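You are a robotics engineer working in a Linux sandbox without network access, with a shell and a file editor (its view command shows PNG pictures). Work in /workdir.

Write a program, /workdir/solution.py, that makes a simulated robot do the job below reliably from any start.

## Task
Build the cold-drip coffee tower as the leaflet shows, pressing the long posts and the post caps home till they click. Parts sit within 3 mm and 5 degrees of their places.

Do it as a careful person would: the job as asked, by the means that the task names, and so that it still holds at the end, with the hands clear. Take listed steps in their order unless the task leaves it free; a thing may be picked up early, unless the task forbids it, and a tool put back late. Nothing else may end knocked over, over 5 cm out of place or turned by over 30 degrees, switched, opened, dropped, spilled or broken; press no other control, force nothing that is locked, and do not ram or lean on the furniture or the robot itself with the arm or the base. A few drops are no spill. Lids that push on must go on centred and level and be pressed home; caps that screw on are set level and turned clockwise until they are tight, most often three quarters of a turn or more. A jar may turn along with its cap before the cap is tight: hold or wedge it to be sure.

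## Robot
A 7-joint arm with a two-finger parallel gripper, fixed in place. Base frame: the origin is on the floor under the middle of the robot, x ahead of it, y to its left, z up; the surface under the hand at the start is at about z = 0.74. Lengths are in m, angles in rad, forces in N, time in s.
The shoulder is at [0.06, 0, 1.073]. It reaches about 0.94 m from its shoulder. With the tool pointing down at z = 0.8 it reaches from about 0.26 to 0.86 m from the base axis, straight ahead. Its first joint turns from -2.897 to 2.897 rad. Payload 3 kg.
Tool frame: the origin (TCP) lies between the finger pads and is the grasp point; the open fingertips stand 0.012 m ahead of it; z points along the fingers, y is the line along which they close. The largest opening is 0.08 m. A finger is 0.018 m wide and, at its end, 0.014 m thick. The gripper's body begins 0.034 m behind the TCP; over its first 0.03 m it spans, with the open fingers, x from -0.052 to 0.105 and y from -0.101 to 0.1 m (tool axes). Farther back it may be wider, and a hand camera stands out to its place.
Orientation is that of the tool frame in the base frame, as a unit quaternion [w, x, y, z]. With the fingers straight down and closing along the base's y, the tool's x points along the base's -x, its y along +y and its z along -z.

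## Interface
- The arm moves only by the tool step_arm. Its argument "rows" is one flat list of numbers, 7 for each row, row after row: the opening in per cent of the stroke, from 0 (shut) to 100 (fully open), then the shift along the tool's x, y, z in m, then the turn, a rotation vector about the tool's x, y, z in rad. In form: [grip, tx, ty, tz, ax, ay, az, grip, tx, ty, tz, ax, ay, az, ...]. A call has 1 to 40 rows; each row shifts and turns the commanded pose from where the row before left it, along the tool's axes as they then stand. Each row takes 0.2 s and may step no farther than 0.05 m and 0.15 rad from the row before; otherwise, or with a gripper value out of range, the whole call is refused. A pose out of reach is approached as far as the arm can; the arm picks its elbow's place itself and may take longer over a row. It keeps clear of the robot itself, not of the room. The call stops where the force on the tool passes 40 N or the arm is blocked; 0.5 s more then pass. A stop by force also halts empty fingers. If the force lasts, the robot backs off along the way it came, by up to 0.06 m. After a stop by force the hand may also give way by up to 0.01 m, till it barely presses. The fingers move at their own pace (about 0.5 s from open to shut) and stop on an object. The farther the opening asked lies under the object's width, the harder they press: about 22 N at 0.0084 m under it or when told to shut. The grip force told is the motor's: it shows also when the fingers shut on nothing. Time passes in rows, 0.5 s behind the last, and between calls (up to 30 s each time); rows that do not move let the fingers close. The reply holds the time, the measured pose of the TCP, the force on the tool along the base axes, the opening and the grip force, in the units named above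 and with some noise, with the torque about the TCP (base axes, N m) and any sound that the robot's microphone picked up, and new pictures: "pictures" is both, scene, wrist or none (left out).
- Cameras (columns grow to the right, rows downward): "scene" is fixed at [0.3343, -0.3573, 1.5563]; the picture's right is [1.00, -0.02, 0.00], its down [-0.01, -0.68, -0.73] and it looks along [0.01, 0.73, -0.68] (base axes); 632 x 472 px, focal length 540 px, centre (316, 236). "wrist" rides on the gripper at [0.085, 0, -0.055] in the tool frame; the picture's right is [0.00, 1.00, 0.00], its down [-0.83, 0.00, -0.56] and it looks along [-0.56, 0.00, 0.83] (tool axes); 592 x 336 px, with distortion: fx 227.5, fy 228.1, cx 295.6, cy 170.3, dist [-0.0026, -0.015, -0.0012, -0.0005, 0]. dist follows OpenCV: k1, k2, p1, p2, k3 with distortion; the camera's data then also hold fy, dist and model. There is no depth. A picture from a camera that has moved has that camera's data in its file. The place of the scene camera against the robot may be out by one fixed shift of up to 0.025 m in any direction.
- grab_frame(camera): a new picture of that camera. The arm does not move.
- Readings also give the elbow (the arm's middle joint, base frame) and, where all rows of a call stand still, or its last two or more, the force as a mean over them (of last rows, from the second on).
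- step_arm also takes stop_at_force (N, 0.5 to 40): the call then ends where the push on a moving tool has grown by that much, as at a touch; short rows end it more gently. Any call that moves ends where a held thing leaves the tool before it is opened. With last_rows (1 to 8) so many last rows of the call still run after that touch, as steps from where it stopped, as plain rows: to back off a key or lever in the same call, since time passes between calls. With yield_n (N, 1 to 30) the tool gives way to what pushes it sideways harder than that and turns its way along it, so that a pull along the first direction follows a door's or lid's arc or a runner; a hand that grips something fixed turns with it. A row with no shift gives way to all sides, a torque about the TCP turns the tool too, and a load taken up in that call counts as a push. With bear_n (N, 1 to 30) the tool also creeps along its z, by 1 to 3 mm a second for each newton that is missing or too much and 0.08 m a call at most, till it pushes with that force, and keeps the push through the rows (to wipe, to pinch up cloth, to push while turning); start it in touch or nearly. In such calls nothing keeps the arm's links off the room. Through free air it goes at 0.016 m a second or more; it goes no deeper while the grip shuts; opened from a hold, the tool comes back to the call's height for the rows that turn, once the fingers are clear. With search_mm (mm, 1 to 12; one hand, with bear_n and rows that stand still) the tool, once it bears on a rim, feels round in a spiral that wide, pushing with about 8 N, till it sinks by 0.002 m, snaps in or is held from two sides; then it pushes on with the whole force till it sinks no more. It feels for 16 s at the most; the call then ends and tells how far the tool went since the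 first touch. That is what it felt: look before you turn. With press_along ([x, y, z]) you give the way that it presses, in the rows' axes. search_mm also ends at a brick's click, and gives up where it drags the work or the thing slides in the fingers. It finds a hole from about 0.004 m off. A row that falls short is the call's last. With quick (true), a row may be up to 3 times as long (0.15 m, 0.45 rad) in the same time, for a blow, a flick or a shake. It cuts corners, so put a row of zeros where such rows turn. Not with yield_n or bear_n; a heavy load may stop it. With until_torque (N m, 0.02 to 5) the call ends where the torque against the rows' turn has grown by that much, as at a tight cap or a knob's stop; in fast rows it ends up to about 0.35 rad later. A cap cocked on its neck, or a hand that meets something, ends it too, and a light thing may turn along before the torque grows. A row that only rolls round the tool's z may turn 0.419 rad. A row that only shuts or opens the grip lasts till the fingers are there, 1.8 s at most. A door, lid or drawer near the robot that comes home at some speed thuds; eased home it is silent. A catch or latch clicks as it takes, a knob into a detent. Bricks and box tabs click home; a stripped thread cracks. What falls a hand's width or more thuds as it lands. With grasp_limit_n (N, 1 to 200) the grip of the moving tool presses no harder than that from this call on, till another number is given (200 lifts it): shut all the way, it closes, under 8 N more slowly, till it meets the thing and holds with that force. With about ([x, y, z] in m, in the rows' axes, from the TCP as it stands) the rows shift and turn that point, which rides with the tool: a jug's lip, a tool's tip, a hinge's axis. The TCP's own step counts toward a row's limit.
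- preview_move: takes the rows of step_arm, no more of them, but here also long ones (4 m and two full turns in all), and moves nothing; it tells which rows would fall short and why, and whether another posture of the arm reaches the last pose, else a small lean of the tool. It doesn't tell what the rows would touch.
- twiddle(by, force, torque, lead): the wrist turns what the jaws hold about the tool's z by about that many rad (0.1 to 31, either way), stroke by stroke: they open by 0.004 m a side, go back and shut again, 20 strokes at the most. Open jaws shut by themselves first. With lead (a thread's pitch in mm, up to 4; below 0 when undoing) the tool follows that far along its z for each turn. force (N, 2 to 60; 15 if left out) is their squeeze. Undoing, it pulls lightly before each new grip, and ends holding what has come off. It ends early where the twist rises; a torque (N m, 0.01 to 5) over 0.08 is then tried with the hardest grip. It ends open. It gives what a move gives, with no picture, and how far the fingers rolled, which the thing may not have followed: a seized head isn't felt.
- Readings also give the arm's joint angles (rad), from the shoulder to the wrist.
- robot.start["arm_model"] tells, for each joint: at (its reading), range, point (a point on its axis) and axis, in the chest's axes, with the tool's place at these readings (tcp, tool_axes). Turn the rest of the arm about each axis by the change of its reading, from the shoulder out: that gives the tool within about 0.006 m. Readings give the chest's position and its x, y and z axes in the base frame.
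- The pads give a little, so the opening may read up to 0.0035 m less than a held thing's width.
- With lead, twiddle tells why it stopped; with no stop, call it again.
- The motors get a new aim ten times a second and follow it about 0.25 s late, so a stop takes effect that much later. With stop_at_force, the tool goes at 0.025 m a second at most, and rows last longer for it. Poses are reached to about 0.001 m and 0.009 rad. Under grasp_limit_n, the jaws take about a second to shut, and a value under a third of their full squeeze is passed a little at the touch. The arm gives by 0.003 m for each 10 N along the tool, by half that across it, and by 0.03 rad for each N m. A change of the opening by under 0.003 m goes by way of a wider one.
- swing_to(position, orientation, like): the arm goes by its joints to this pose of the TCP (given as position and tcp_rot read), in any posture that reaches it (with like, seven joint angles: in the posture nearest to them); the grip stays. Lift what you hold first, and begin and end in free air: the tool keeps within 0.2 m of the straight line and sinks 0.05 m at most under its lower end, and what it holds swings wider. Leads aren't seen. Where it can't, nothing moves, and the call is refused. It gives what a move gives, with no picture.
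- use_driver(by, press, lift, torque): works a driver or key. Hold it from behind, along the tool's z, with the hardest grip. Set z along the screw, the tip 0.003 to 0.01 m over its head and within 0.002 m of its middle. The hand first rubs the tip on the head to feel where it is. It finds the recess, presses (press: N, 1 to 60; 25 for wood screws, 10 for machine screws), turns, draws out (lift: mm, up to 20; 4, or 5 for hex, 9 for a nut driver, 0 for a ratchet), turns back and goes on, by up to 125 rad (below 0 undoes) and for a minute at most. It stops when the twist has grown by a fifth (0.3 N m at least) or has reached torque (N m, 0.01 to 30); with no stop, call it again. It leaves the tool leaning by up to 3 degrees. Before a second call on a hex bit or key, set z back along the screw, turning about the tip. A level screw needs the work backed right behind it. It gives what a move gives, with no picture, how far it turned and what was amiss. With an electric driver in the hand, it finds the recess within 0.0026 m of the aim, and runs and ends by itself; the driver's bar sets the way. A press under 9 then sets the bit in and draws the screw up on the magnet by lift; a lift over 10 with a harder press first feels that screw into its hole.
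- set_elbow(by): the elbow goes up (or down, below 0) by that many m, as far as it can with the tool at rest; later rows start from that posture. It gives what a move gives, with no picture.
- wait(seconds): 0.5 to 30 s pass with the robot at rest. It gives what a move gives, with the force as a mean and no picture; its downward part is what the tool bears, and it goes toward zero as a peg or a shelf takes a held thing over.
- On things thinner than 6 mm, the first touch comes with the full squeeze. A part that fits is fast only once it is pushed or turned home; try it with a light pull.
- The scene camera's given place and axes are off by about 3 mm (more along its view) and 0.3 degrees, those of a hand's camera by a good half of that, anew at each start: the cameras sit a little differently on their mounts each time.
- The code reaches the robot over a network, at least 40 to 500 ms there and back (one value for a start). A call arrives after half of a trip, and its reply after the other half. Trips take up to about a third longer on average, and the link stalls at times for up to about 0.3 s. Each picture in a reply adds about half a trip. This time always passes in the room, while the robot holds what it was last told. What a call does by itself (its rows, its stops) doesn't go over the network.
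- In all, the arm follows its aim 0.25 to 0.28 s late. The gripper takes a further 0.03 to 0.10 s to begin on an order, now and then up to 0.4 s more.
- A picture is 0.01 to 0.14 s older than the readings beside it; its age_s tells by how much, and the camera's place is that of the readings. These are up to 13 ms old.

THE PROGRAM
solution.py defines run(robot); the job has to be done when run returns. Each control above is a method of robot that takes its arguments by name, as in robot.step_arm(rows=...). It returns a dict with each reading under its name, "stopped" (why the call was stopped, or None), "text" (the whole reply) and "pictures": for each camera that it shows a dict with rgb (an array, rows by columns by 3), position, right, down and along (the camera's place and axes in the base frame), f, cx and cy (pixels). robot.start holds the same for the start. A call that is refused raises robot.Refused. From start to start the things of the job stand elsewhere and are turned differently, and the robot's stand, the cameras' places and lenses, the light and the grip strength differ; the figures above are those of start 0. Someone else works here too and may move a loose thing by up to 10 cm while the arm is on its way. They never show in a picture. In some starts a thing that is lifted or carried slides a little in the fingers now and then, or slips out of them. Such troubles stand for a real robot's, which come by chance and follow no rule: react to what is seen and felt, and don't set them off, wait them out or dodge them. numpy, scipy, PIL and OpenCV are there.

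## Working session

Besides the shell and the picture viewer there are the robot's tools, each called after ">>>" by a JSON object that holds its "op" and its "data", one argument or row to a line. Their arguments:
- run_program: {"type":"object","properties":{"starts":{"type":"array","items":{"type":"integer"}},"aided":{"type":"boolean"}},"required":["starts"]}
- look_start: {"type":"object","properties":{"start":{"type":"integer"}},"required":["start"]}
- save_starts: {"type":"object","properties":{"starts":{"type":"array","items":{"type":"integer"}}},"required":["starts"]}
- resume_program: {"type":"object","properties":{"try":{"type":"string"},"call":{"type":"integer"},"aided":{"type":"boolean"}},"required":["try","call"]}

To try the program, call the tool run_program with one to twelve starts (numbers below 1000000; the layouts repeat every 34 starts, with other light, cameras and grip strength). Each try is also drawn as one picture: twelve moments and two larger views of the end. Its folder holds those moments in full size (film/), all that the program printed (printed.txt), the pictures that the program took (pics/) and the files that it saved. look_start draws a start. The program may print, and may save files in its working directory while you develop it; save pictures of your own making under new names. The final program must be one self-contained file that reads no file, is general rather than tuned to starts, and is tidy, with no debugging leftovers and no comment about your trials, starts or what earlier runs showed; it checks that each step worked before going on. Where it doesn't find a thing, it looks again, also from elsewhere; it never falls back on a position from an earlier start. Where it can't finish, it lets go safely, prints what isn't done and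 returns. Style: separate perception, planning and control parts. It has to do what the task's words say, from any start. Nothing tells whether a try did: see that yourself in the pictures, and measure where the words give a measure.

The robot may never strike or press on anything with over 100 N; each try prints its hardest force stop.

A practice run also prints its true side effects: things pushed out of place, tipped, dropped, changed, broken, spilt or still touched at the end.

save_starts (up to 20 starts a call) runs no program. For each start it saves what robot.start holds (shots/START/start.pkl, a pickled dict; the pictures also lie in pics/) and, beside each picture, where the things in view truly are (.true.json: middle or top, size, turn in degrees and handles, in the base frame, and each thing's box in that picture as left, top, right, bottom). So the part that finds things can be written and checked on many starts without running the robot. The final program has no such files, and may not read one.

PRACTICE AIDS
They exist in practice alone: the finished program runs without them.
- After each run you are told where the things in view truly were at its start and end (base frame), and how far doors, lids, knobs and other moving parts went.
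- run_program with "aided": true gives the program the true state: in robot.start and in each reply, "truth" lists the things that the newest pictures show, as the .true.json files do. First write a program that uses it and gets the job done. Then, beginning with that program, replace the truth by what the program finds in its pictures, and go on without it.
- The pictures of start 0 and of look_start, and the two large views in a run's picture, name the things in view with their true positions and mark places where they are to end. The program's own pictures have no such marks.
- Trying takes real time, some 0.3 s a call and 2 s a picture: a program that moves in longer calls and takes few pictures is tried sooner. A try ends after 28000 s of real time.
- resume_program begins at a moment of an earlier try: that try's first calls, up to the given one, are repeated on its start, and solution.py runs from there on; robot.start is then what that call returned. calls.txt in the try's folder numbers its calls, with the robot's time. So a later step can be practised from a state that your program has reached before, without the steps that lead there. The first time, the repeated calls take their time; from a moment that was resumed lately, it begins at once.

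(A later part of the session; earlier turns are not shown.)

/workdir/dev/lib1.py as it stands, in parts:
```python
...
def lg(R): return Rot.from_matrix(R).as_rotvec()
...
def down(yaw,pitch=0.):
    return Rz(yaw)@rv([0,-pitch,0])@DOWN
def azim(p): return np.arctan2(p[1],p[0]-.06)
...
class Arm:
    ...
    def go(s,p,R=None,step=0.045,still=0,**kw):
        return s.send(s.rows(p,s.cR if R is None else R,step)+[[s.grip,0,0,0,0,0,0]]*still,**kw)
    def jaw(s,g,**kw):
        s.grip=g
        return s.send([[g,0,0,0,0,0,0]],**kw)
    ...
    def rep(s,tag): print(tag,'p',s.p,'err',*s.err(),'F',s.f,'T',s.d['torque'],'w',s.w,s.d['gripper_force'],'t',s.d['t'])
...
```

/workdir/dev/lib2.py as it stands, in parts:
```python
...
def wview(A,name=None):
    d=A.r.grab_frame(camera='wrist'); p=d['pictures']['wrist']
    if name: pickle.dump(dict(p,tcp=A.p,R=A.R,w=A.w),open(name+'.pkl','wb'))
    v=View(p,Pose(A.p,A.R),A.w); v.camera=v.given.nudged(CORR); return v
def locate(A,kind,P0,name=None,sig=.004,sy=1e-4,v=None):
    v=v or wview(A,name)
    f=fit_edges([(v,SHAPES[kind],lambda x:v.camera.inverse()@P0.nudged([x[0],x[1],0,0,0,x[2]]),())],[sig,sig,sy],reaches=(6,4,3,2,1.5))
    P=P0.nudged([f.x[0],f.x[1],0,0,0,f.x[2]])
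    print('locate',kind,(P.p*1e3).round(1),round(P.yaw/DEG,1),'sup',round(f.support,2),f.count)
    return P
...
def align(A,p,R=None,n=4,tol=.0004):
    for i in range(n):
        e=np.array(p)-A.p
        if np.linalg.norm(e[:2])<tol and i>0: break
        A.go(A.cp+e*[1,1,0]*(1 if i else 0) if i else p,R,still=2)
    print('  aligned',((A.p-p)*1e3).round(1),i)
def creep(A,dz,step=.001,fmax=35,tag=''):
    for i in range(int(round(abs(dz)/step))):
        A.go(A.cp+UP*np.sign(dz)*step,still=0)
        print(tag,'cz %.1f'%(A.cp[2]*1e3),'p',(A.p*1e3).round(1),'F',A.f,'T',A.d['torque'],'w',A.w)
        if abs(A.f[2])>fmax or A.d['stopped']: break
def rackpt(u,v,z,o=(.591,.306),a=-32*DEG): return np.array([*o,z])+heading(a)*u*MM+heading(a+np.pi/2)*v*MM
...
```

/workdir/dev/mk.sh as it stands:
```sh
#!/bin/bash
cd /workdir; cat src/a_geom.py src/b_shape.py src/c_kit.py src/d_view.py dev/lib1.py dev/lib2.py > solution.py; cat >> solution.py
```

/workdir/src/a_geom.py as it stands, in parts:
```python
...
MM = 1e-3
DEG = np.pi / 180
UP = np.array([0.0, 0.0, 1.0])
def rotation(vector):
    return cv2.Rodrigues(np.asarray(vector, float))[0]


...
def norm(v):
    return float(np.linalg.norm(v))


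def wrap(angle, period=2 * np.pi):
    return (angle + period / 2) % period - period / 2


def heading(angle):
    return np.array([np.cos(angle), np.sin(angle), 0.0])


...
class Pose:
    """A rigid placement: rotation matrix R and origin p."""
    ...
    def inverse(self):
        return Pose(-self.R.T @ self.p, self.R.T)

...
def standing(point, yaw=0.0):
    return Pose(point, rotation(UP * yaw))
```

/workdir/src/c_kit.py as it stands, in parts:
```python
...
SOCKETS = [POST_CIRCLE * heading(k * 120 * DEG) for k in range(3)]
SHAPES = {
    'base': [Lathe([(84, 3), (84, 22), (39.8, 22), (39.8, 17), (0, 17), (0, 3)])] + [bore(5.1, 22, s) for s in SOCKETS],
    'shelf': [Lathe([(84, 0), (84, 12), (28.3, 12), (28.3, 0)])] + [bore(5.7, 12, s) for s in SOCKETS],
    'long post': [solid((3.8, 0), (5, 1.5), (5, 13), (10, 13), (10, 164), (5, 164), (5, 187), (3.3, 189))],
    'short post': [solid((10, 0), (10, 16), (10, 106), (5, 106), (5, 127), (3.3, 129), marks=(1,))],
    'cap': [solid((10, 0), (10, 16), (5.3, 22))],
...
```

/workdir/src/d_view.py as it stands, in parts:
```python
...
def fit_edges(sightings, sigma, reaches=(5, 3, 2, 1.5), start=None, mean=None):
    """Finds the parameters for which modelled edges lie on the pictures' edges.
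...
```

```bash
cd /workdir; cat runs/011_start0/log.txt | cut -c1-170
```

```text
locate base [411.8 433.6 740. ] 46.8 sup 0.98 253
locate long post [588.  373.4 745. ] -0.0 sup 0.81 86
  aligned [-0.6 -0.1  1.2] 3
grip p [0.5876 0.3735 0.9221] err [-0.1  0.4  0.1] [-3.  1.  2.] F [-0.02  0.14  0.07] T [0.02, 0.05, 0.02] w 0.0091 21.7 t 14.8
lift p [0.5874 0.3733 0.9529] err [-0.3  0.2  0.9] [-3.  1.  2.] F [-0.2  0.4 -0.9] T [0.0, -0.04, 0.01] w 0.0091 22.3 t 15.9
inhand long post [-0.9  0.9 -0.2 -1.1 -6.5] foot [ -1.2   0.4 177.2] sup 1.0 78
  aligned [-0.1 -0.3 -1. ] 2
inhand long post [ -1.    1.   -0.2   1.5 -10.9] foot [ -2.2   0.4 177.3] sup 0.95 78
foot [0.8 0.6 2.9]
0 cz 942.2 p [456.4 480.2 942.2] F [0.5 0.2 0.4] T [0.0, -0.01, 0.03] w 0.0091
0 cz 941.2 p [456.3 480.  940.7] F [-1.1  0.1 -1.2] T [0.03, -0.01, 0.02] w 0.0091
0 cz 940.2 p [455.3 480.3 939.8] F [-0.2  0.6 -0.4] T [0.03, -0.02, -0.01] w 0.0091
0 cz 939.2 p [455.4 480.2 939.8] F [ 0.   0.4 -1. ] T [-0.03, -0.02, -0.04] w 0.0091
0 cz 938.2 p [455.4 480.1 938.7] F [ 0.6  0.2 -1. ] T [0.05, -0.01, 0.01] w 0.0091
0 cz 937.2 p [455.5 480.  937.5] F [ 0.8 -0.6 -0.9] T [0.03, -0.01, -0.03] w 0.0091
0 cz 936.2 p [455.3 479.9 936.3] F [ 0.1 -0.1 -0.8] T [-0.01, 0.01, -0.01] w 0.0091
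0 cz 935.2 p [455.5 481.  935.1] F [ 0.4 -0.1 -0.5] T [-0.02, -0.02, 0.03] w 0.0091
0 cz 934.2 p [456.5 480.  934.8] F [-0.8 -0.4 -0.8] T [0.02, 0.02, -0.01] w 0.0091
0 cz 933.2 p [456.4 480.  933.8] F [ 0.3 -0.2 -0.8] T [0.03, 0.03, 0.0] w 0.0091
0 cz 932.2 p [456.6 479.9 932.5] F [-0.1 -0.9  0.2] T [0.02, 0.06, 0.01] w 0.0091
0 cz 931.2 p [456.5 479.7 931.4] F [ 0.4 -0.1 -1.2] T [-0.01, 0.02, 0.01] w 0.0091
0 cz 930.2 p [456.4 480.8 930.4] F [-0.1 -1.  -0.8] T [-0.05, 0.04, 0.01] w 0.0091
0 cz 929.2 p [456.4 480.8 930.4] F [ 0.   0.5 -0.6] T [-0.03, 0.04, 0.03] w 0.0091
0 cz 928.2 p [456.7 480.2 928.8] F [-0.2 -0.2  0.6] T [-0.02, 0.02, 0.01] w 0.0091
0 cz 927.2 p [456.4 480.6 927.5] F [ 0.3  0.7 -0.1] T [0.01, 0.03, 0.03] w 0.0091
0 cz 926.2 p [456.5 480.7 927.1] F [ 0.1 -0.3  0.8] T [-0.01, 0.0, -0.01] w 0.0091
0 cz 925.2 p [456.5 480.7 927.1] F [ 0.4 -0.3  1.2] T [0.0, 0.01, -0.03] w 0.0091
   >> ['heard: snap']
0 cz 924.2 p [456.7 480.5 926.2] F [2.2 0.9 3. ] T [0.01, 0.02, 0.02] w 0.0091
0 cz 923.2 p [456.7 480.5 926.2] F [0.6 0.  4.5] T [-0.02, 0.05, 0.03] w 0.0091
0 cz 922.2 p [456.7 480.6 926.2] F [ 1.2 -0.7  5.2] T [-0.02, 0.02, -0.02] w 0.0091
0 cz 921.2 p [456.7 480.7 926.1] F [ 1.4 -1.2  7.3] T [-0.04, 0.03, -0.01] w 0.0091
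0 cz 920.2 p [456.8 480.8 926.1] F [ 0.  -1.9  9.7] T [-0.03, 0.08, 0.0] w 0.0091
0 cz 919.2 p [456.9 480.9 926.1] F [ 0.1 -3.1 11.7] T [-0.03, 0.04, -0.01] w 0.0091
0 cz 918.2 p [456.9 480.8 926.1] F [ 0.  -0.7 13.3] T [-0.03, 0.05, -0.01] w 0.0091
0 cz 917.2 p [457.  480.8 926.1] F [ 0.5 -0.8 14.2] T [0.0, 0.01, 0.04] w 0.0091
0 cz 916.2 p [457.1 480.9 926. ] F [-1.  -2.1 17.6] T [-0.01, -0.01, 0.02] w 0.0091
0 cz 915.2 p [457.1 480.9 926. ] F [-1.  -2.8 19.1] T [0.05, 0.02, -0.02] w 0.0091
0 cz 914.2 p [457.4 481.1 924.7] F [-0.8 -2.2 18.3] T [0.05, 0.0, -0.01] w 0.0092
0 cz 913.2 p [457.2 481.1 924.6] F [ 1.4 -2.8 19.7] T [-0.02, 0.02, 0.01] w 0.0091
open p [0.4571 0.481  0.9245] err [ 1.4  1.1 11.3] [ 9. -9.  1.] F [ 0.   -0.06  0.32] T [-0.01, -0.02, 0.0] w 0.0402 0.0 t 48.0
locate long post [638.5 341.4 745. ] -0.0 sup 0.88 86
  aligned [-0.2  0.4 -0.7] 3
grip p [0.6383 0.3418 0.9213] err [ 0.9  0.7 -0.7] [0. 0. 1.] F [ 0.13  0.   -0.22] T [0.0, 0.03, -0.02] w 0.0093 22.0 t 60.4
lift p [0.6366 0.3409 0.9515] err [-0.8 -0.2 -0.5] [0. 0. 1.] F [ 0.6 -0.6 -0.7] T [-0.03, 0.01, -0.02] w 0.0093 22.6 t 61.6
inhand long post [-1.1  1.2 -0.   0.3 -7.3] foot [ -0.8   0.6 176.3] sup 1.0 77
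  aligned [ 0.1 -0.2  0.4] 2
inhand long post [-1.1  0.7 -0.   8.4 -9.4] foot [ -1.5   1.1 176.3] sup 0.84 77
foot [0.3 0.9 4.4]
1 cz 941.3 p [349.1 446.6 942. ] F [-0.5  0.3 -0.7] T [0.01, 0.02, 0.0] w 0.0093
1 cz 940.3 p [349.2 446.3 940.9] F [ 0.3 -0.1 -0.4] T [-0.01, 0.01, -0.04] w 0.0093
1 cz 939.3 p [348.  446.3 940. ] F [-0.6 -1.2 -0.1] T [0.01, 0.02, 0.02] w 0.0093
1 cz 938.3 p [348.1 446.4 939. ] F [0.  0.2 0. ] T [0.01, 0.01, 0.01] w 0.0093
1 cz 937.3 p [348.2 446.6 937.7] F [-0.9  1.   0. ] T [0.01, 0.0, -0.01] w 0.0093
1 cz 936.3 p [348.  446.6 936.9] F [-1.4 -0.2 -0.2] T [0.04, 0.02, 0.01] w 0.0093
1 cz 935.3 p [348.  446.4 935.9] F [ 0.6 -0.3  0.6] T [0.06, 0.04, 0.01] w 0.0093
1 cz 934.3 p [348.9 446.5 934.6] F [-0.1 -0.2 -1.1] T [0.03, 0.09, -0.01] w 0.0093
1 cz 933.3 p [348.8 445.6 933.4] F [-0.4  1.1  0.4] T [0.09, 0.07, -0.01] w 0.0093
1 cz 932.3 p [347.7 445.9 932.1] F [ 0.5 -0.1 -0.9] T [0.03, 0.0, 0.0] w 0.0093
1 cz 931.3 p [347.5 446.3 930.9] F [-0.3  1.4  0.1] T [0.03, -0.01, 0.0] w 0.0093
1 cz 930.3 p [347.5 446.  929.9] F [ 0.3  0.8 -1.1] T [0.01, 0.0, 0.01] w 0.0093
1 cz 929.3 p [347.5 446.  930. ] F [-0.4 -0.8 -0.6] T [0.01, -0.02, 0.03] w 0.0093
1 cz 928.3 p [347.7 445.2 928.5] F [ 0.1  1.  -0.3] T [0.15, 0.01, -0.01] w 0.0093
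1 cz 927.3 p [347.6 446.3 927.5] F [0.1 0.5 0.1] T [-0.01, 0.01, -0.03] w 0.0093
1 cz 926.3 p [347.4 446.3 926.7] F [0.6 0.1 0.6] T [-0.06, 0.0, 0.03] w 0.0093
1 cz 925.3 p [347.4 446.4 926.5] F [-0.8 -0.3  2.2] T [-0.03, 0.01, -0.04] w 0.0093
   >> ['heard: snap']
1 cz 924.3 p [347.4 446.9 925.6] F [0.1 1.1 3.3] T [-0.03, 0.02, -0.02] w 0.0093
1 cz 923.3 p [347.3 446.9 925.6] F [-0.7  2.7  4.3] T [-0.04, 0.07, -0.02] w 0.0093
1 cz 922.3 p [347.4 446.9 925.5] F [-0.9  2.7  7.6] T [0.0, 0.07, -0.01] w 0.0093
1 cz 921.3 p [347.4 446.9 925.5] F [-1.2  1.1  8.7] T [-0.04, 0.02, -0.05] w 0.0093
1 cz 920.3 p [347.5 447.  925.5] F [-0.8  0.2 10.6] T [-0.04, 0.09, -0.01] w 0.0093
1 cz 919.3 p [347.5 447.  925.5] F [-1.1  1.  11.1] T [0.01, 0.01, 0.01] w 0.0093
1 cz 918.3 p [347.6 447.2 925.5] F [-1.7  0.  13. ] T [-0.04, 0.04, -0.04] w 0.0093
1 cz 917.3 p [347.6 447.3 925.4] F [-3.6 -1.4 16.5] T [0.01, 0.05, -0.01] w 0.0093
1 cz 916.3 p [347.6 447.4 925.3] F [-3.3 -2.4 18.8] T [0.01, 0.02, 0.0] w 0.0093
1 cz 915.3 p [347.8 447.6 924.3] F [-4.6 -1.8 18.8] T [-0.01, 0.09, -0.03] w 0.0094
1 cz 914.3 p [347.8 447.6 924.3] F [-3.3 -3.5 19.8] T [0.01, 0.04, -0.02] w 0.0093
1 cz 913.3 p [347.9 447.6 924.3] F [-5.1 -2.9 21.4] T [0.0, -0.02, -0.01] w 0.0093
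1 cz 924.3 p [347.9 447.8 924.3] F [-4.9 -4.3 24.6] T [0.03, 0.04, -0.04] w 0.0093
open p [0.3477 0.4475 0.9242] err [-0.2 -0.3 -0.1] [-1.  2. -2.] F [ 0.16 -0.12  0.28] T [0.01, -0.01, 0.01] w 0.0402 0.1 t 94.4
locate long post [689.3 309.4 745. ] -0.0 sup 0.87 94
  aligned [-0.2 -0.2  0.6] 1
grip p [0.6892 0.3092 0.9226] err [-0.1 -0.2  0.6] [ 0. -2. -6.] F [-0.11 -0.3   0.04] T [-0.06, -0.02, -0.01] w 0.0094 22.5 t 104.0
lift p [0.6889 0.309  0.9525] err [-0.4 -0.4  0.5] [-0. -0. -6.] F [ 0.1  0.1 -0.8] T [0.01, 0.0, -0.02] w 0.0094 21.8 t 105.2
inhand long post [-0.1  0.7 -0.2 -2.  -4.7] foot [ -2.9   0.8 177.8] sup 0.96 76
  aligned [-0.1 -0.4 -1.9] 3
inhand long post [ -0.8   0.8   0.   -1.4 -12.7] foot [ -3.7   0.6 177.5] sup 0.93 75
foot [0.5 0.  2.4]
2 cz 942.8 p [429.3 370.5 940.7] F [ 0.  -0.2  0.6] T [-0.01, -0.01, 0.0] w 0.0094
2 cz 941.8 p [429.6 370.6 939.7] F [-0.5  0.  -0.5] T [0.0, 0.02, 0.01] w 0.0094
2 cz 940.8 p [429.5 370.6 939.7] F [ 0.1 -0.3  0.1] T [-0.01, 0.02, 0.03] w 0.0094
2 cz 939.8 p [429.6 370.8 939.6] F [-0.4 -0.4  2. ] T [0.01, -0.03, 0.01] w 0.0094
2 cz 938.8 p [429.7 370.8 939.5] F [-1.  -0.3  5.2] T [-0.03, 0.06, -0.01] w 0.0094
2 cz 937.8 p [430.  371.1 939.5] F [ 0.3 -0.3  5.9] T [-0.08, 0.05, -0.01] w 0.0094
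2 cz 936.8 p [430.4 371.5 939.6] F [-0.4 -0.3  8.8] T [-0.06, 0.11, -0.01] w 0.0094
2 cz 935.8 p [430.2 372.  939.7] F [-0.6 -1.   9.6] T [-0.06, 0.03, -0.01] w 0.0094
2 cz 934.8 p [431.2 372.9 939.6] F [ 0.5 -0.5 12.1] T [0.03, -0.02, 0.01] w 0.0095
2 cz 933.8 p [430.9 372.4 939.5] F [-0.1 -0.6 14.7] T [-0.06, -0.03, 0.01] w 0.0094
2 cz 932.8 p [430.9 372.5 939.5] F [-0.1 -0.4 13. ] T [-0.05, 0.0, 0.03] w 0.0094
2 cz 931.8 p [430.7 372.2 937.9] F [ 0.1  0.  15. ] T [0.01, -0.06, -0.03] w 0.01
2 cz 930.8 p [431.  372.5 937.4] F [-0.8 -1.4 15.7] T [-0.04, 0.01, -0.01] w 0.0091
2 cz 929.8 p [431.4 371.9 937.2] F [ 0.3  0.4 16.4] T [0.05, 0.01, 0.02] w 0.0091
2 cz 928.8 p [431.8 372.4 937.1] F [-0.8 -0.3 17.4] T [-0.04, 0.02, -0.02] w 0.0091
2 cz 927.8 p [431.5 372.2 937. ] F [-1.   0.2 19.6] T [0.05, -0.02, 0.03] w 0.0091
2 cz 926.8 p [431.6 372.8 937.2] F [ 0.1 -0.2 22.8] T [-0.04, -0.03, -0.01] w 0.0091
2 cz 925.8 p [431.5 372.6 937.2] F [-0.3 -0.5 24.7] T [-0.04, 0.02, -0.03] w 0.0091
2 cz 937.1 p [431.6 372.6 937.1] F [ 0.1 -1.2 26.4] T [-0.07, 0.0, 0.02] w 0.0091
2 cz 936.1 p [431.8 372.8 937.1] F [ 0.6 -2.3 27.8] T [-0.09, 0.07, 0.02] w 0.0091
2 cz 935.1 p [432.  373.  937.1] F [-1.4 -1.  29.7] T [-0.14, 0.13, 0.02] w 0.0091
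2 cz 934.1 p [432.6 373.7 937. ] F [-1.1 -1.9 34.2] T [-0.2, 0.27, -0.03] w 0.0091
open p [0.4323 0.3735 0.9371] err [0.7 0.9 3. ] [-2.  4.  0.] F [ 0.26 -0.13  0.35] T [-0.04, 0.01, 0.02] w 0.0405 0.0 t 132.8
locate base [411.6 433.6 740. ] 46.9 sup 0.8 191
```

View /workdir/runs/011_start0/film.png

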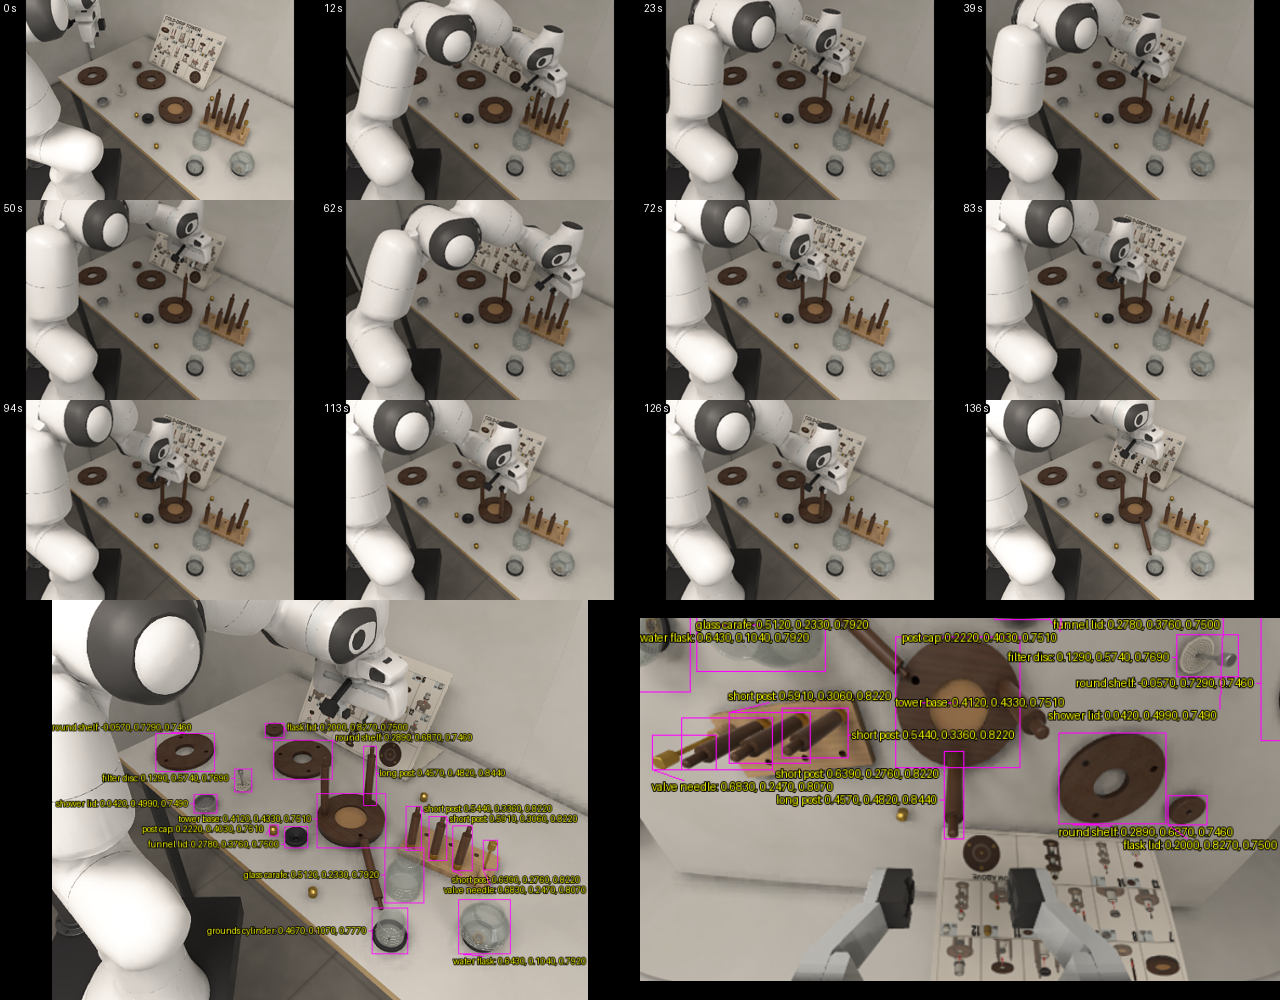

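```bash
cd /workdir; cat >> dev/lib2.py <<'EOF'
def pick(A,kind,P0,gz,yaw=None,pitch=0.,op=100,look=.10,sy=1e-4,off=(0,0),safe=1.0,lift=.03):
    R=down(azim(P0.p) if yaw is None else yaw,pitch)
    if A.cp[2]<safe: A.go([*A.cp[:2],safe])
    g=P0.p+UP*gz+[*off,0]
    A.go([g[0],g[1],safe],R); A.grip=100
    A.go(g+UP*look,R,still=3)
    P=locate(A,kind,P0,sy=sy)
    A.grip=op; g=P.p+UP*gz+[*off,0]
    A.go(g+UP*.02); A.go(g); align(A,g); A.jaw(0); A.rep('grip')
    H0=Pose(A.p,A.R).inverse()@P
    A.go(A.cp+UP*lift,step=.01); A.go([*A.cp[:2],safe],still=3); A.rep('lift')
    return H0
def inhand6(A,kind,H0,name=None,sig=[.002,.001,.002,.02,.02,1e-4]):
    v=wview(A,name); C=v.camera.inverse()@v.tool
    def pl(x): return C@Pose(x[:3],rotation(x[3:6]))@H0
    f=fit_edges([(v,SHAPES[kind],pl,())],sig,reaches=(5,3,2,1.5))
    H=C.inverse()@pl(f.x)
    print('inhand',kind,(f.x*1e3).round(1),'foot',(H.p*1e3).round(1),'sup',round(f.support,2),f.count,'spread',(f.spread*1e3).round(1))
    return H
def hover(A,kind,H0,T,R,h,name,**kw):
    g=T+UP*h-R@H0.p
    if g[2]>A.cp[2]: A.go([*A.cp[:2],g[2]])
    A.go([g[0],g[1],A.cp[2]],R); A.go(g,still=3)
    H=inhand6(A,kind,H0,name,**kw)
    g=T+UP*h-A.R@H.p; align(A,g)
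    print('foot',((A.p+A.R@H.p-T)*1e3).round(1),'axis',((A.R@H.R)[:,2]*1e3).round(0))
    return H
def lower(A,H,T,f=5,extra=.004,step=.002):
    d=(A.p+A.R@H.p-T)[2]+extra
    A.go(A.cp-UP*d,step=step,stop_at_force=f); A.go(A.cp,still=2)
    print('lowered foot',((A.p+A.R@H.p-T)*1e3).round(1),'F',A.f,'T',A.d['torque'])
def release(A,op,up=.05):
    A.jaw(op); A.go(A.cp+UP*up,step=.02)
EOF
dev/mk.sh <<'EOF'
def run(robot):
    import sys; sys.stdout=open('log.txt','w',buffering=1)
    A=Arm(robot)
    b=np.array([.4121,.4347,.74]); az=azim(b)
    A.go(b+UP*.2,down(az),still=3)
    B=locate(A,'base',standing(b,46.8*DEG),sy=.05)
    for k,u in enumerate((-38,22,82)):
        t=rackpt(u,56,.745)
        H0=pick(A,'long post',standing(t),.177,op=50,look=.04,safe=1.15)
        T=B(SOCKETS[k]*MM+UP*.009); R=down(azim(T))
        H=hover(A,'long post',H0,T,R,.018,f'long{k}')
        lower(A,H,T,f=12,extra=.008); release(A,50)
    H0=pick(A,'carafe',standing([.512,.233,.74]),.103,look=.06,safe=1.07)
    T=B(UP*.0174); R=down(B.yaw)
    H=hover(A,'carafe',H0,T,R,.09,'carafe')
    creep(A,-.096,step=.003,fmax=6,tag='car')
    wview(A,'carafe_in')
    A.jaw(75); A.rep('open'); creep(A,.09,step=.01,fmax=6,tag='up')
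    A.go([b[0],b[1],1.05],down(az),still=3)
    B=locate(A,'base',standing(b,46.8*DEG),'end',sy=.05)
EOF
```

```text
(no output)
```

>>> {"op": "run_program", "data": {
  "starts": [0]
}}

```text
start 0: the program ran to its end; ended at 162 s after 137 calls; force stops 0; side effects: none; picture: runs/012_start0/film.png
truly, at the start (base frame, m): tower base middle [0.413, 0.434, 0.751], turned -43.0 degrees; short post middle [0.544, 0.336, 0.822], turned -32.0 degrees; short post middle [0.591, 0.306, 0.822], turned -32.0 degrees; short post middle [0.639, 0.276, 0.822], turned -32.0 degrees; round shelf middle [0.289, 0.687, 0.746], turned -44.0 degrees; round shelf middle [-0.057, 0.729, 0.746], turned 21.0 degrees; glass carafe middle [0.512, 0.233, 0.792], turned 8.0 degrees; funnel lid middle [0.278, 0.376, 0.75], turned 48.0 degrees; grounds cylinder middle [0.467, 0.107, 0.777], turned 148.0 degrees; filter disc middle [0.129, 0.574, 0.769], turned -62.0 degrees; shower lid middle [0.042, 0.499, 0.749], turned -53.0 degrees; water flask middle [0.643, 0.104, 0.792], turned 35.0 degrees; flask lid middle [0.2, 0.827, 0.75], turned 119.0 degrees; valve needle middle [0.683, 0.247, 0.807], turned -32.0 degrees; long post middle [0.589, 0.373, 0.839], turned -32.0 degrees; post cap middle [0.222, 0.403, 0.751], turned 125.0 degrees
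truly, at the end (base frame, m): tower base middle [0.413, 0.433, 0.751], turned -43.0 degrees; short post middle [0.544, 0.336, 0.822], turned -32.0 degrees; short post middle [0.591, 0.306, 0.822], turned -32.0 degrees; short post middle [0.639, 0.276, 0.822], turned -32.0 degrees; round shelf middle [0.289, 0.687, 0.746], turned -44.0 degrees; round shelf middle [-0.057, 0.729, 0.746], turned 21.0 degrees; glass carafe middle [0.414, 0.433, 0.809], turned 27.0 degrees; funnel lid middle [0.278, 0.376, 0.75], turned 48.0 degrees; grounds cylinder middle [0.467, 0.107, 0.777], turned 148.0 degrees; filter disc middle [0.129, 0.574, 0.769], turned -62.0 degrees; shower lid middle [0.042, 0.499, 0.749], turned -53.0 degrees; water flask middle [0.643, 0.104, 0.792], turned 35.0 degrees; flask lid middle [0.2, 0.827, 0.75], turned 119.0 degrees; valve needle middle [0.683, 0.247, 0.807], turned -32.0 degrees; long post middle [0.458, 0.482, 0.845], turned -15.0 degrees; post cap middle [0.222, 0.403, 0.751], turned 125.0 degrees
```

```bash
cd /workdir; cat runs/012_start0/log.txt | cut -c1-200; tail -3 runs/012_start0/calls.txt | cut -c1-200
```

```text
locate base [411.8 433.6 740. ] 46.8 sup 0.99 253
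locate long post [588.1 373.5 745. ] -0.0 sup 0.85 86
  aligned [-0.2 -0.2  0.6] 2
grip p [0.588  0.3733 0.9225] err [ 1.  -0.2  0.5] [-2. -1.  2.] F [-0.1  -0.16  0.04] T [0.0, 0.01, -0.01] w 0.0094 21.8 t 14.2
lift p [0.5873 0.3745 1.1512] err [0.3 1.  1.2] [-2. -1.  2.] F [-0.5  -0.18  0.3 ] T [-0.03, 0.03, 0.03] w 0.0094 22.7 t 17.6
inhand long post [-0.1  0.9  0.5  3.6 14.7 -0. ] foot [  2.2   0.7 178. ] sup 0.85 80 spread [1.4 0.2 0.8 2.7 7.2 0.1]
  aligned [-0.4 -0.2  0.5] 3
foot [-0.4 -0.2 18.5] axis [  11.   14. 1000.]
   >> ["stopped in row 9: the force on the tool changed by as much as was asked; the commanded pose now lies on the row's line, as far along as the tool got"]
lowered foot [ 0.4  0.8 12.3] F [-0.18 -0.24 -0.43] T [-0.04, 0.0, -0.03]
locate long post [638.8 341.3 745. ] -0.0 sup 0.9 86
  aligned [-0.6  0.1  0.4] 3
grip p [0.6382 0.3413 0.9224] err [ 0.2 -0.1  0.4] [ 1. -2.  5.] F [-0.09 -0.08  0.07] T [0.02, -0.03, 0.01] w 0.0096 22.2 t 46.7
lift p [0.6366 0.3416 1.1498] err [-1.4  0.2 -0.2] [ 1. -2.  5.] F [-0.5  -0.2   0.22] T [-0.01, 0.0, 0.0] w 0.0096 22.3 t 50.1
inhand long post [ 0.1  1.   0.4 -2.  -5.1 -0. ] foot [ -1.    1.2 177.8] sup 0.83 77 spread [1.5 0.3 0.9 3.  8.4 0.1]
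  aligned [-0.4 -0.5  0.1] 3
foot [-0.4 -0.5 18.1] axis [   1.   -9. 1000.]
   >> ['heard: snap', "stopped in row 13: the force on the tool changed by as much as was asked; the commanded pose now lies on the row's line, as far along as the tool got"]
lowered foot [-0.5  0.3 -0.2] F [-1.63  1.69  0.37] T [0.04, -0.02, -0.02]
locate long post [689.1 309.4 745. ] -0.0 sup 0.94 87
  aligned [1.2 0.2 0.9] 3
grip p [0.6903 0.3096 0.9229] err [ 1.3 -0.5  0.9] [-3. -3. -1.] F [-0.06 -0.08  0.27] T [0.0, -0.03, -0.03] w 0.0094 21.5 t 80.8
lift p [0.6902 0.3124 1.152 ] err [1.2 2.3 2. ] [-3. -3. -1.] F [-0.48 -0.41  0.22] T [0.04, 0.02, -0.01] w 0.0094 22.1 t 84.2
inhand long post [-0.6  0.7  0.7  9.1 -0.2  0. ] foot [  0.7   0.2 178.6] sup 0.68 79 spread [1.4 0.2 0.9 3.1 6.9 0.1]
  aligned [-0.7 -0.2  0. ] 3
foot [-0.7 -0.2 18. ] axis [  -6.    7. 1000.]
   >> ['heard: snap', "stopped in row 14: the force on the tool changed by as much as was asked; the commanded pose now lies on the row's line, as far along as the tool got"]
lowered foot [ 0.6 -0.2 -0.7] F [-0.02 -0.81  0.15] T [0.0, -0.02, -0.03]
locate carafe [510.7 232.5 740. ] 0.0 sup 0.79 183
  aligned [-0.6  0.3  0.5] 3
grip p [0.5102 0.2327 0.8435] err [ 0.6 -0.4  0.5] [-2.  1.  5.] F [ 0.02 -0.31  0.14] T [0.01, 0.03, 0.03] w 0.0513 21.7 t 113.8
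lift p [0.5109 0.235  1.0695] err [ 1.3  1.9 -0.5] [-2.  1.  5.] F [-0.14 -0.08 -1.1 ] T [0.01, 0.01, -0.01] w 0.0513 22.0 t 117.2
inhand carafe [-3.4  0.4  1.7 -8.9 29.2 -0. ] foot [ -0.9   1.1 105.2] sup 0.44 216 spread [0.5 0.2 0.4 3.1 3.4 0.1]
  aligned [-0.  -0.3 -0.9] 3
foot [-0.  -0.3 89.1] axis [  25.   19. 1000.]
car cz 949.6 p [411.9 432.5 949.1] F [ 0.2 -0.7 -0.5] T [0.0, -0.01, -0.03] w 0.0513
car cz 946.6 p [412.1 432.5 946.1] F [ 0.1 -0.3 -1.8] T [0.01, 0.0, -0.02] w 0.0513
car cz 943.6 p [412.2 432.9 942.8] F [ 0.6 -0.4 -0.4] T [0.02, 0.01, 0.02] w 0.0513
car cz 940.6 p [412.  432.7 940.3] F [-0.4 -0.9 -1.6] T [-0.06, -0.02, -0.01] w 0.0513
car cz 937.6 p [412.  432.8 937.6] F [-0.4  0.2 -1.5] T [-0.03, -0.01, -0.01] w 0.0513
car cz 934.6 p [412.2 433.  934.2] F [ 0.2 -0.7 -2.1] T [-0.02, 0.01, -0.01] w 0.0513
car cz 931.6 p [412.1 433.1 930.4] F [ 1.2  0.6 -2.5] T [0.02, 0.02, -0.01] w 0.0513
car cz 928.6 p [412.2 433.1 927.9] F [ 0.4  0.  -1.6] T [0.02, 0.01, 0.01] w 0.0513
car cz 925.6 p [412.  433.  924.8] F [ 0.   0.2 -1.4] T [-0.02, 0.02, 0.01] w 0.0513
car cz 922.6 p [412.3 432.8 922.1] F [ 0.1  0.  -1.7] T [0.06, 0.02, 0.0] w 0.0513
car cz 919.6 p [412.  432.6 919.5] F [ 0.6  0.6 -1.8] T [0.01, -0.02, 0.02] w 0.0513
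car cz 916.6 p [412.  432.7 916.1] F [-0.4 -0.7 -1.9] T [0.01, -0.01, 0.02] w 0.0513
car cz 913.6 p [412.  431.7 913.1] F [-0.1 -0.3 -1.5] T [0.02, -0.03, 0.03] w 0.0513
car cz 910.6 p [412.  431.8 910.6] F [-0.2  1.  -1.7] T [-0.01, 0.0, -0.03] w 0.0513
car cz 907.6 p [412.1 432.1 907.1] F [ 0.6  0.2 -1.7] T [0.02, -0.03, 0.01] w 0.0513
car cz 904.6 p [412.2 432.2 904.6] F [-0.4 -0.4 -1.6] T [0.0, -0.03, 0.01] w 0.0513
car cz 901.6 p [412.1 432.2 901.5] F [-1.   0.6 -1.4] T [-0.04, -0.04, 0.0] w 0.0513
car cz 898.6 p [412.  431.9 897.7] F [-0.3 -0.1 -1.1] T [-0.02, -0.01, 0.05] w 0.0513
car cz 895.6 p [413.3 432.  895.1] F [-0.6  0.2 -1.1] T [-0.01, 0.02, -0.01] w 0.0513
car cz 892.6 p [413.3 432.  892.1] F [ 0.4  1.1 -1.4] T [0.01, 0.0, 0.01] w 0.0513
car cz 889.6 p [413.1 432.1 889.7] F [ 0.3 -1.  -2.2] T [0.01, 0.02, 0.0] w 0.0513
car cz 886.6 p [413.3 432.2 886.6] F [-0.6  0.  -1.4] T [0.02, 0.02, 0.01] w 0.0513
car cz 883.6 p [412.1 432.1 883.1] F [-0.7 -0.9 -2. ] T [-0.02, 0.0, -0.01] w 0.0513
car cz 880.6 p [412.2 432.2 880. ] F [-0.7 -0.5 -2.2] T [-0.01, 0.01, 0.03] w 0.0513
car cz 877.6 p [412.5 432.1 876.9] F [-0.1 -0.6 -1.4] T [-0.02, -0.04, -0.02] w 0.0513
car cz 874.6 p [412.5 431.9 873.4] F [-0.3  0.4 -2.3] T [0.03, 0.01, 0.01] w 0.0513
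car cz 871.6 p [412.5 432.1 870.8] F [ 0.5 -0.3 -2.4] T [-0.01, -0.01, 0.03] w 0.0513
car cz 868.6 p [412.6 430.9 867.5] F [-0.8  0.  -1. ] T [-0.02, -0.02, 0.01] w 0.0513
car cz 865.6 p [412.6 432.  865.1] F [-1.2  0.  -1.7] T [-0.03, 0.03, -0.01] w 0.0513
car cz 862.6 p [412.5 432.  862.2] F [-0.7  0.4 -1.8] T [0.0, 0.03, -0.01] w 0.0513
car cz 859.6 p [412.7 432.  860.7] F [-0.9 -1.4  2.5] T [0.07, 0.03, 0.01] w 0.0513
car cz 856.6 p [412.8 432.1 860.8] F [-2.5 -1.9  7.3] T [0.01, 0.02, -0.02] w 0.0513
open p [0.4128 0.432  0.8608] err [-0.8 -0.5  4.2] [-3. -3.  4.] F [-0.21  0.06  0.1 ] T [0.0, 0.01, -0.03] w 0.0602 0.1 t 153.2
up cz 866.6 p [412.4 431.9 866.3] F [ 0.5  0.5 -0.3] T [0.0, 0.04, 0.01] w 0.0602
up cz 876.6 p [412.8 432.  876. ] F [-0.1  0.1  0. ] T [-0.04, -0.02, -0.04] w 0.0602
up cz 886.6 p [411.5 433.1 886.8] F [-0.8 -0.1 -0.6] T [0.01, -0.04, -0.03] w 0.0602
up cz 896.6 p [412.6 432.7 896.1] F [ 0.2 -0.2  0.4] T [-0.01, -0.01, 0.01] w 0.0602
up cz 906.6 p [412.4 432.5 906.3] F [0.  0.1 0.6] T [-0.02, -0.01, 0.01] w 0.0602
up cz 916.6 p [412.  432.3 916.9] F [-0.6  0.1  0.5] T [-0.01, 0.04, -0.01] w 0.0602
up cz 926.6 p [412.  432.  925.6] F [-0.5 -0.1  0.6] T [-0.02, 0.03, 0.01] w 0.0602
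up cz 936.6 p [412.1 432.  935.8] F [-0.4  1.5 -0.5] T [0.0, 0.0, 0.02] w 0.0602
up cz 946.6 p [411.8 431.1 946.3] F [-0.2  0.4  0.5] T [-0.02, 0.03, 0.03] w 0.0602
locate base [411.6 433.5 740. ] 47.2 sup 0.68 191
135 160.2 s step_arm
136 162.0 s step_arm
137 162.0 s grab_frame
```

```bash
cd /workdir; dev/mk.sh <<'EOF'
def shelfpick(A,P0,B,safe):
    # ring grip, outer finger at angle between holes
    az=azim(P0.p); A.grip=100
    A.go([*A.cp[:2],safe]); A.go([*P0.p[:2],safe],down(az)); A.go(P0.p+UP*.13,still=3)
    P=locate(A,'shelf',P0,sy=.06,sig=.006)
    a=min((P.yaw+60*DEG+k*120*DEG for k in range(3)),key=lambda a:abs(wrap(a-az-np.pi/2)))
    P=standing(P.p,a-60*DEG)
    R=down(a-np.pi/2); g=P.p+heading(a)*.0562+UP*.0145
    A.grip=90; A.go(g+UP*.03,R); A.go(g); align(A,g); A.jaw(0); A.rep('grip')
    H0=Pose(A.p,A.R).inverse()@P
    A.go(A.cp+UP*.03,step=.01,still=3); A.rep('lift')
    inhand6(A,'shelf',H0,'shelf_l',sig=[.002,.001,.002,.02,.02,.02])
    A.go([*A.cp[:2],safe],still=3)
    return H0
def shelfplace(A,H0,B,z,name):
    az=azim(B.p)
    Rs=[(standing(B.p,B.yaw+k*120*DEG)@H0.inverse()).R for k in range(3)]
    R=min(Rs,key=lambda R:norm(lg(R.T@down(az))))
    T=B(UP*z)
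    H=hover(A,'shelf',H0,T,R,.032,name,sig=[.002,.001,.002,.02,.02,.02])
    print('yaw',wrap(Pose(R=A.R@H.R).yaw-B.yaw,120*DEG)/DEG)
    creep(A,-.038,step=.002,fmax=6,tag=name)
    release(A,90)
def run(robot):
    import sys; sys.stdout=open('log.txt','w',buffering=1)
    A=Arm(robot)
    b=np.array([.4121,.4347,.74]); az=azim(b)
    B=locate(A,'base',standing(b,46.8*DEG),sy=.05)
    t=B(SOCKETS[0]*MM); A.grip=0; A.go([t[0],t[1],.956]); creep(A,-.016,fmax=15,tag='press'); A.go(A.cp+UP*.05); A.grip=100
    H0=pick(A,'funnel lid',standing([.278,.376,.74]),.023,look=.08,safe=1.0)
    T=B(UP*(.0174+.105-.008)); R=down(B.yaw)
    H=hover(A,'funnel lid',H0,T,R,.014,'funnel'); lower(A,H,T); release(A,80,.1)
    H0=shelfpick(A,standing([.289,.687,.74],46*DEG),B,1.0)
    shelfplace(A,H0,B,.173,'shelf1')
    H0=pick(A,'cylinder',standing([.467,.107,.74]),.073,look=.06,safe=1.05)
    T=B(UP*(.185-.016)); R=down(az)
    H=hover(A,'cylinder',H0,T,R,.021,'cyl'); lower(A,H,T); release(A,85,.06)
    H0=pick(A,'filter',standing([.129,.574,.74]),.062,look=.06,safe=1.08,op=50)
    T=B(UP*(.185-.016+.009))
    H=hover(A,'filter',H0,T,R,.07,'filter'); creep(A,-.08,step=.003,fmax=5,tag='filt'); wview(A,'filter_in')
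EOF
```

```text
(no output)
```

>>> {"op": "resume_program", "data": {
  "try": "012_start0",
  "call": 137
}}

```text
start 0: the program ran to its end; ended at 320 s after 150 calls; force stops 1, the hardest at 40 N; side effects: drip filter is still touched; picture: runs/013_start0/film.png
truly, at the start (base frame, m): tower base middle [0.413, 0.434, 0.751], turned -43.0 degrees; short post middle [0.544, 0.336, 0.822], turned -32.0 degrees; short post middle [0.591, 0.306, 0.822], turned -32.0 degrees; short post middle [0.639, 0.276, 0.822], turned -32.0 degrees; round shelf middle [0.289, 0.687, 0.746], turned -44.0 degrees; round shelf middle [-0.057, 0.729, 0.746], turned 21.0 degrees; glass carafe middle [0.512, 0.233, 0.792], turned 8.0 degrees; funnel lid middle [0.278, 0.376, 0.75], turned 48.0 degrees; grounds cylinder middle [0.467, 0.107, 0.777], turned 148.0 degrees; filter disc middle [0.129, 0.574, 0.769], turned -62.0 degrees; shower lid middle [0.042, 0.499, 0.749], turned -53.0 degrees; water flask middle [0.643, 0.104, 0.792], turned 35.0 degrees; flask lid middle [0.2, 0.827, 0.75], turned 119.0 degrees; valve needle middle [0.683, 0.247, 0.807], turned -32.0 degrees; long post middle [0.589, 0.373, 0.839], turned -32.0 degrees; post cap middle [0.222, 0.403, 0.751], turned 125.0 degrees
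truly, at the end (base frame, m): tower base middle [0.413, 0.434, 0.751], turned -43.0 degrees; short post middle [0.544, 0.336, 0.822], turned -32.0 degrees; short post middle [0.591, 0.306, 0.822], turned -32.0 degrees; short post middle [0.639, 0.276, 0.822], turned -32.0 degrees; round shelf middle [0.388, 0.46, 0.89], turned -36.0 degrees; round shelf middle [-0.057, 0.729, 0.746], turned 21.0 degrees; glass carafe middle [0.439, 0.423, 0.796], turned 49.0 degrees; funnel lid middle [0.418, 0.439, 0.844], turned 41.0 degrees; grounds cylinder middle [0.383, 0.471, 0.913], turned -164.0 degrees; filter disc middle [0.414, 0.435, 0.95], turned -94.0 degrees; shower lid middle [0.042, 0.499, 0.749], turned -53.0 degrees; water flask middle [0.643, 0.104, 0.792], turned 35.0 degrees; flask lid middle [0.2, 0.827, 0.75], turned 119.0 degrees; valve needle middle [0.683, 0.247, 0.807], turned -32.0 degrees; long post middle [0.359, 0.443, 0.772], turned -37.0 degrees; post cap middle [0.22, 0.403, 0.751], turned 122.0 degrees
```

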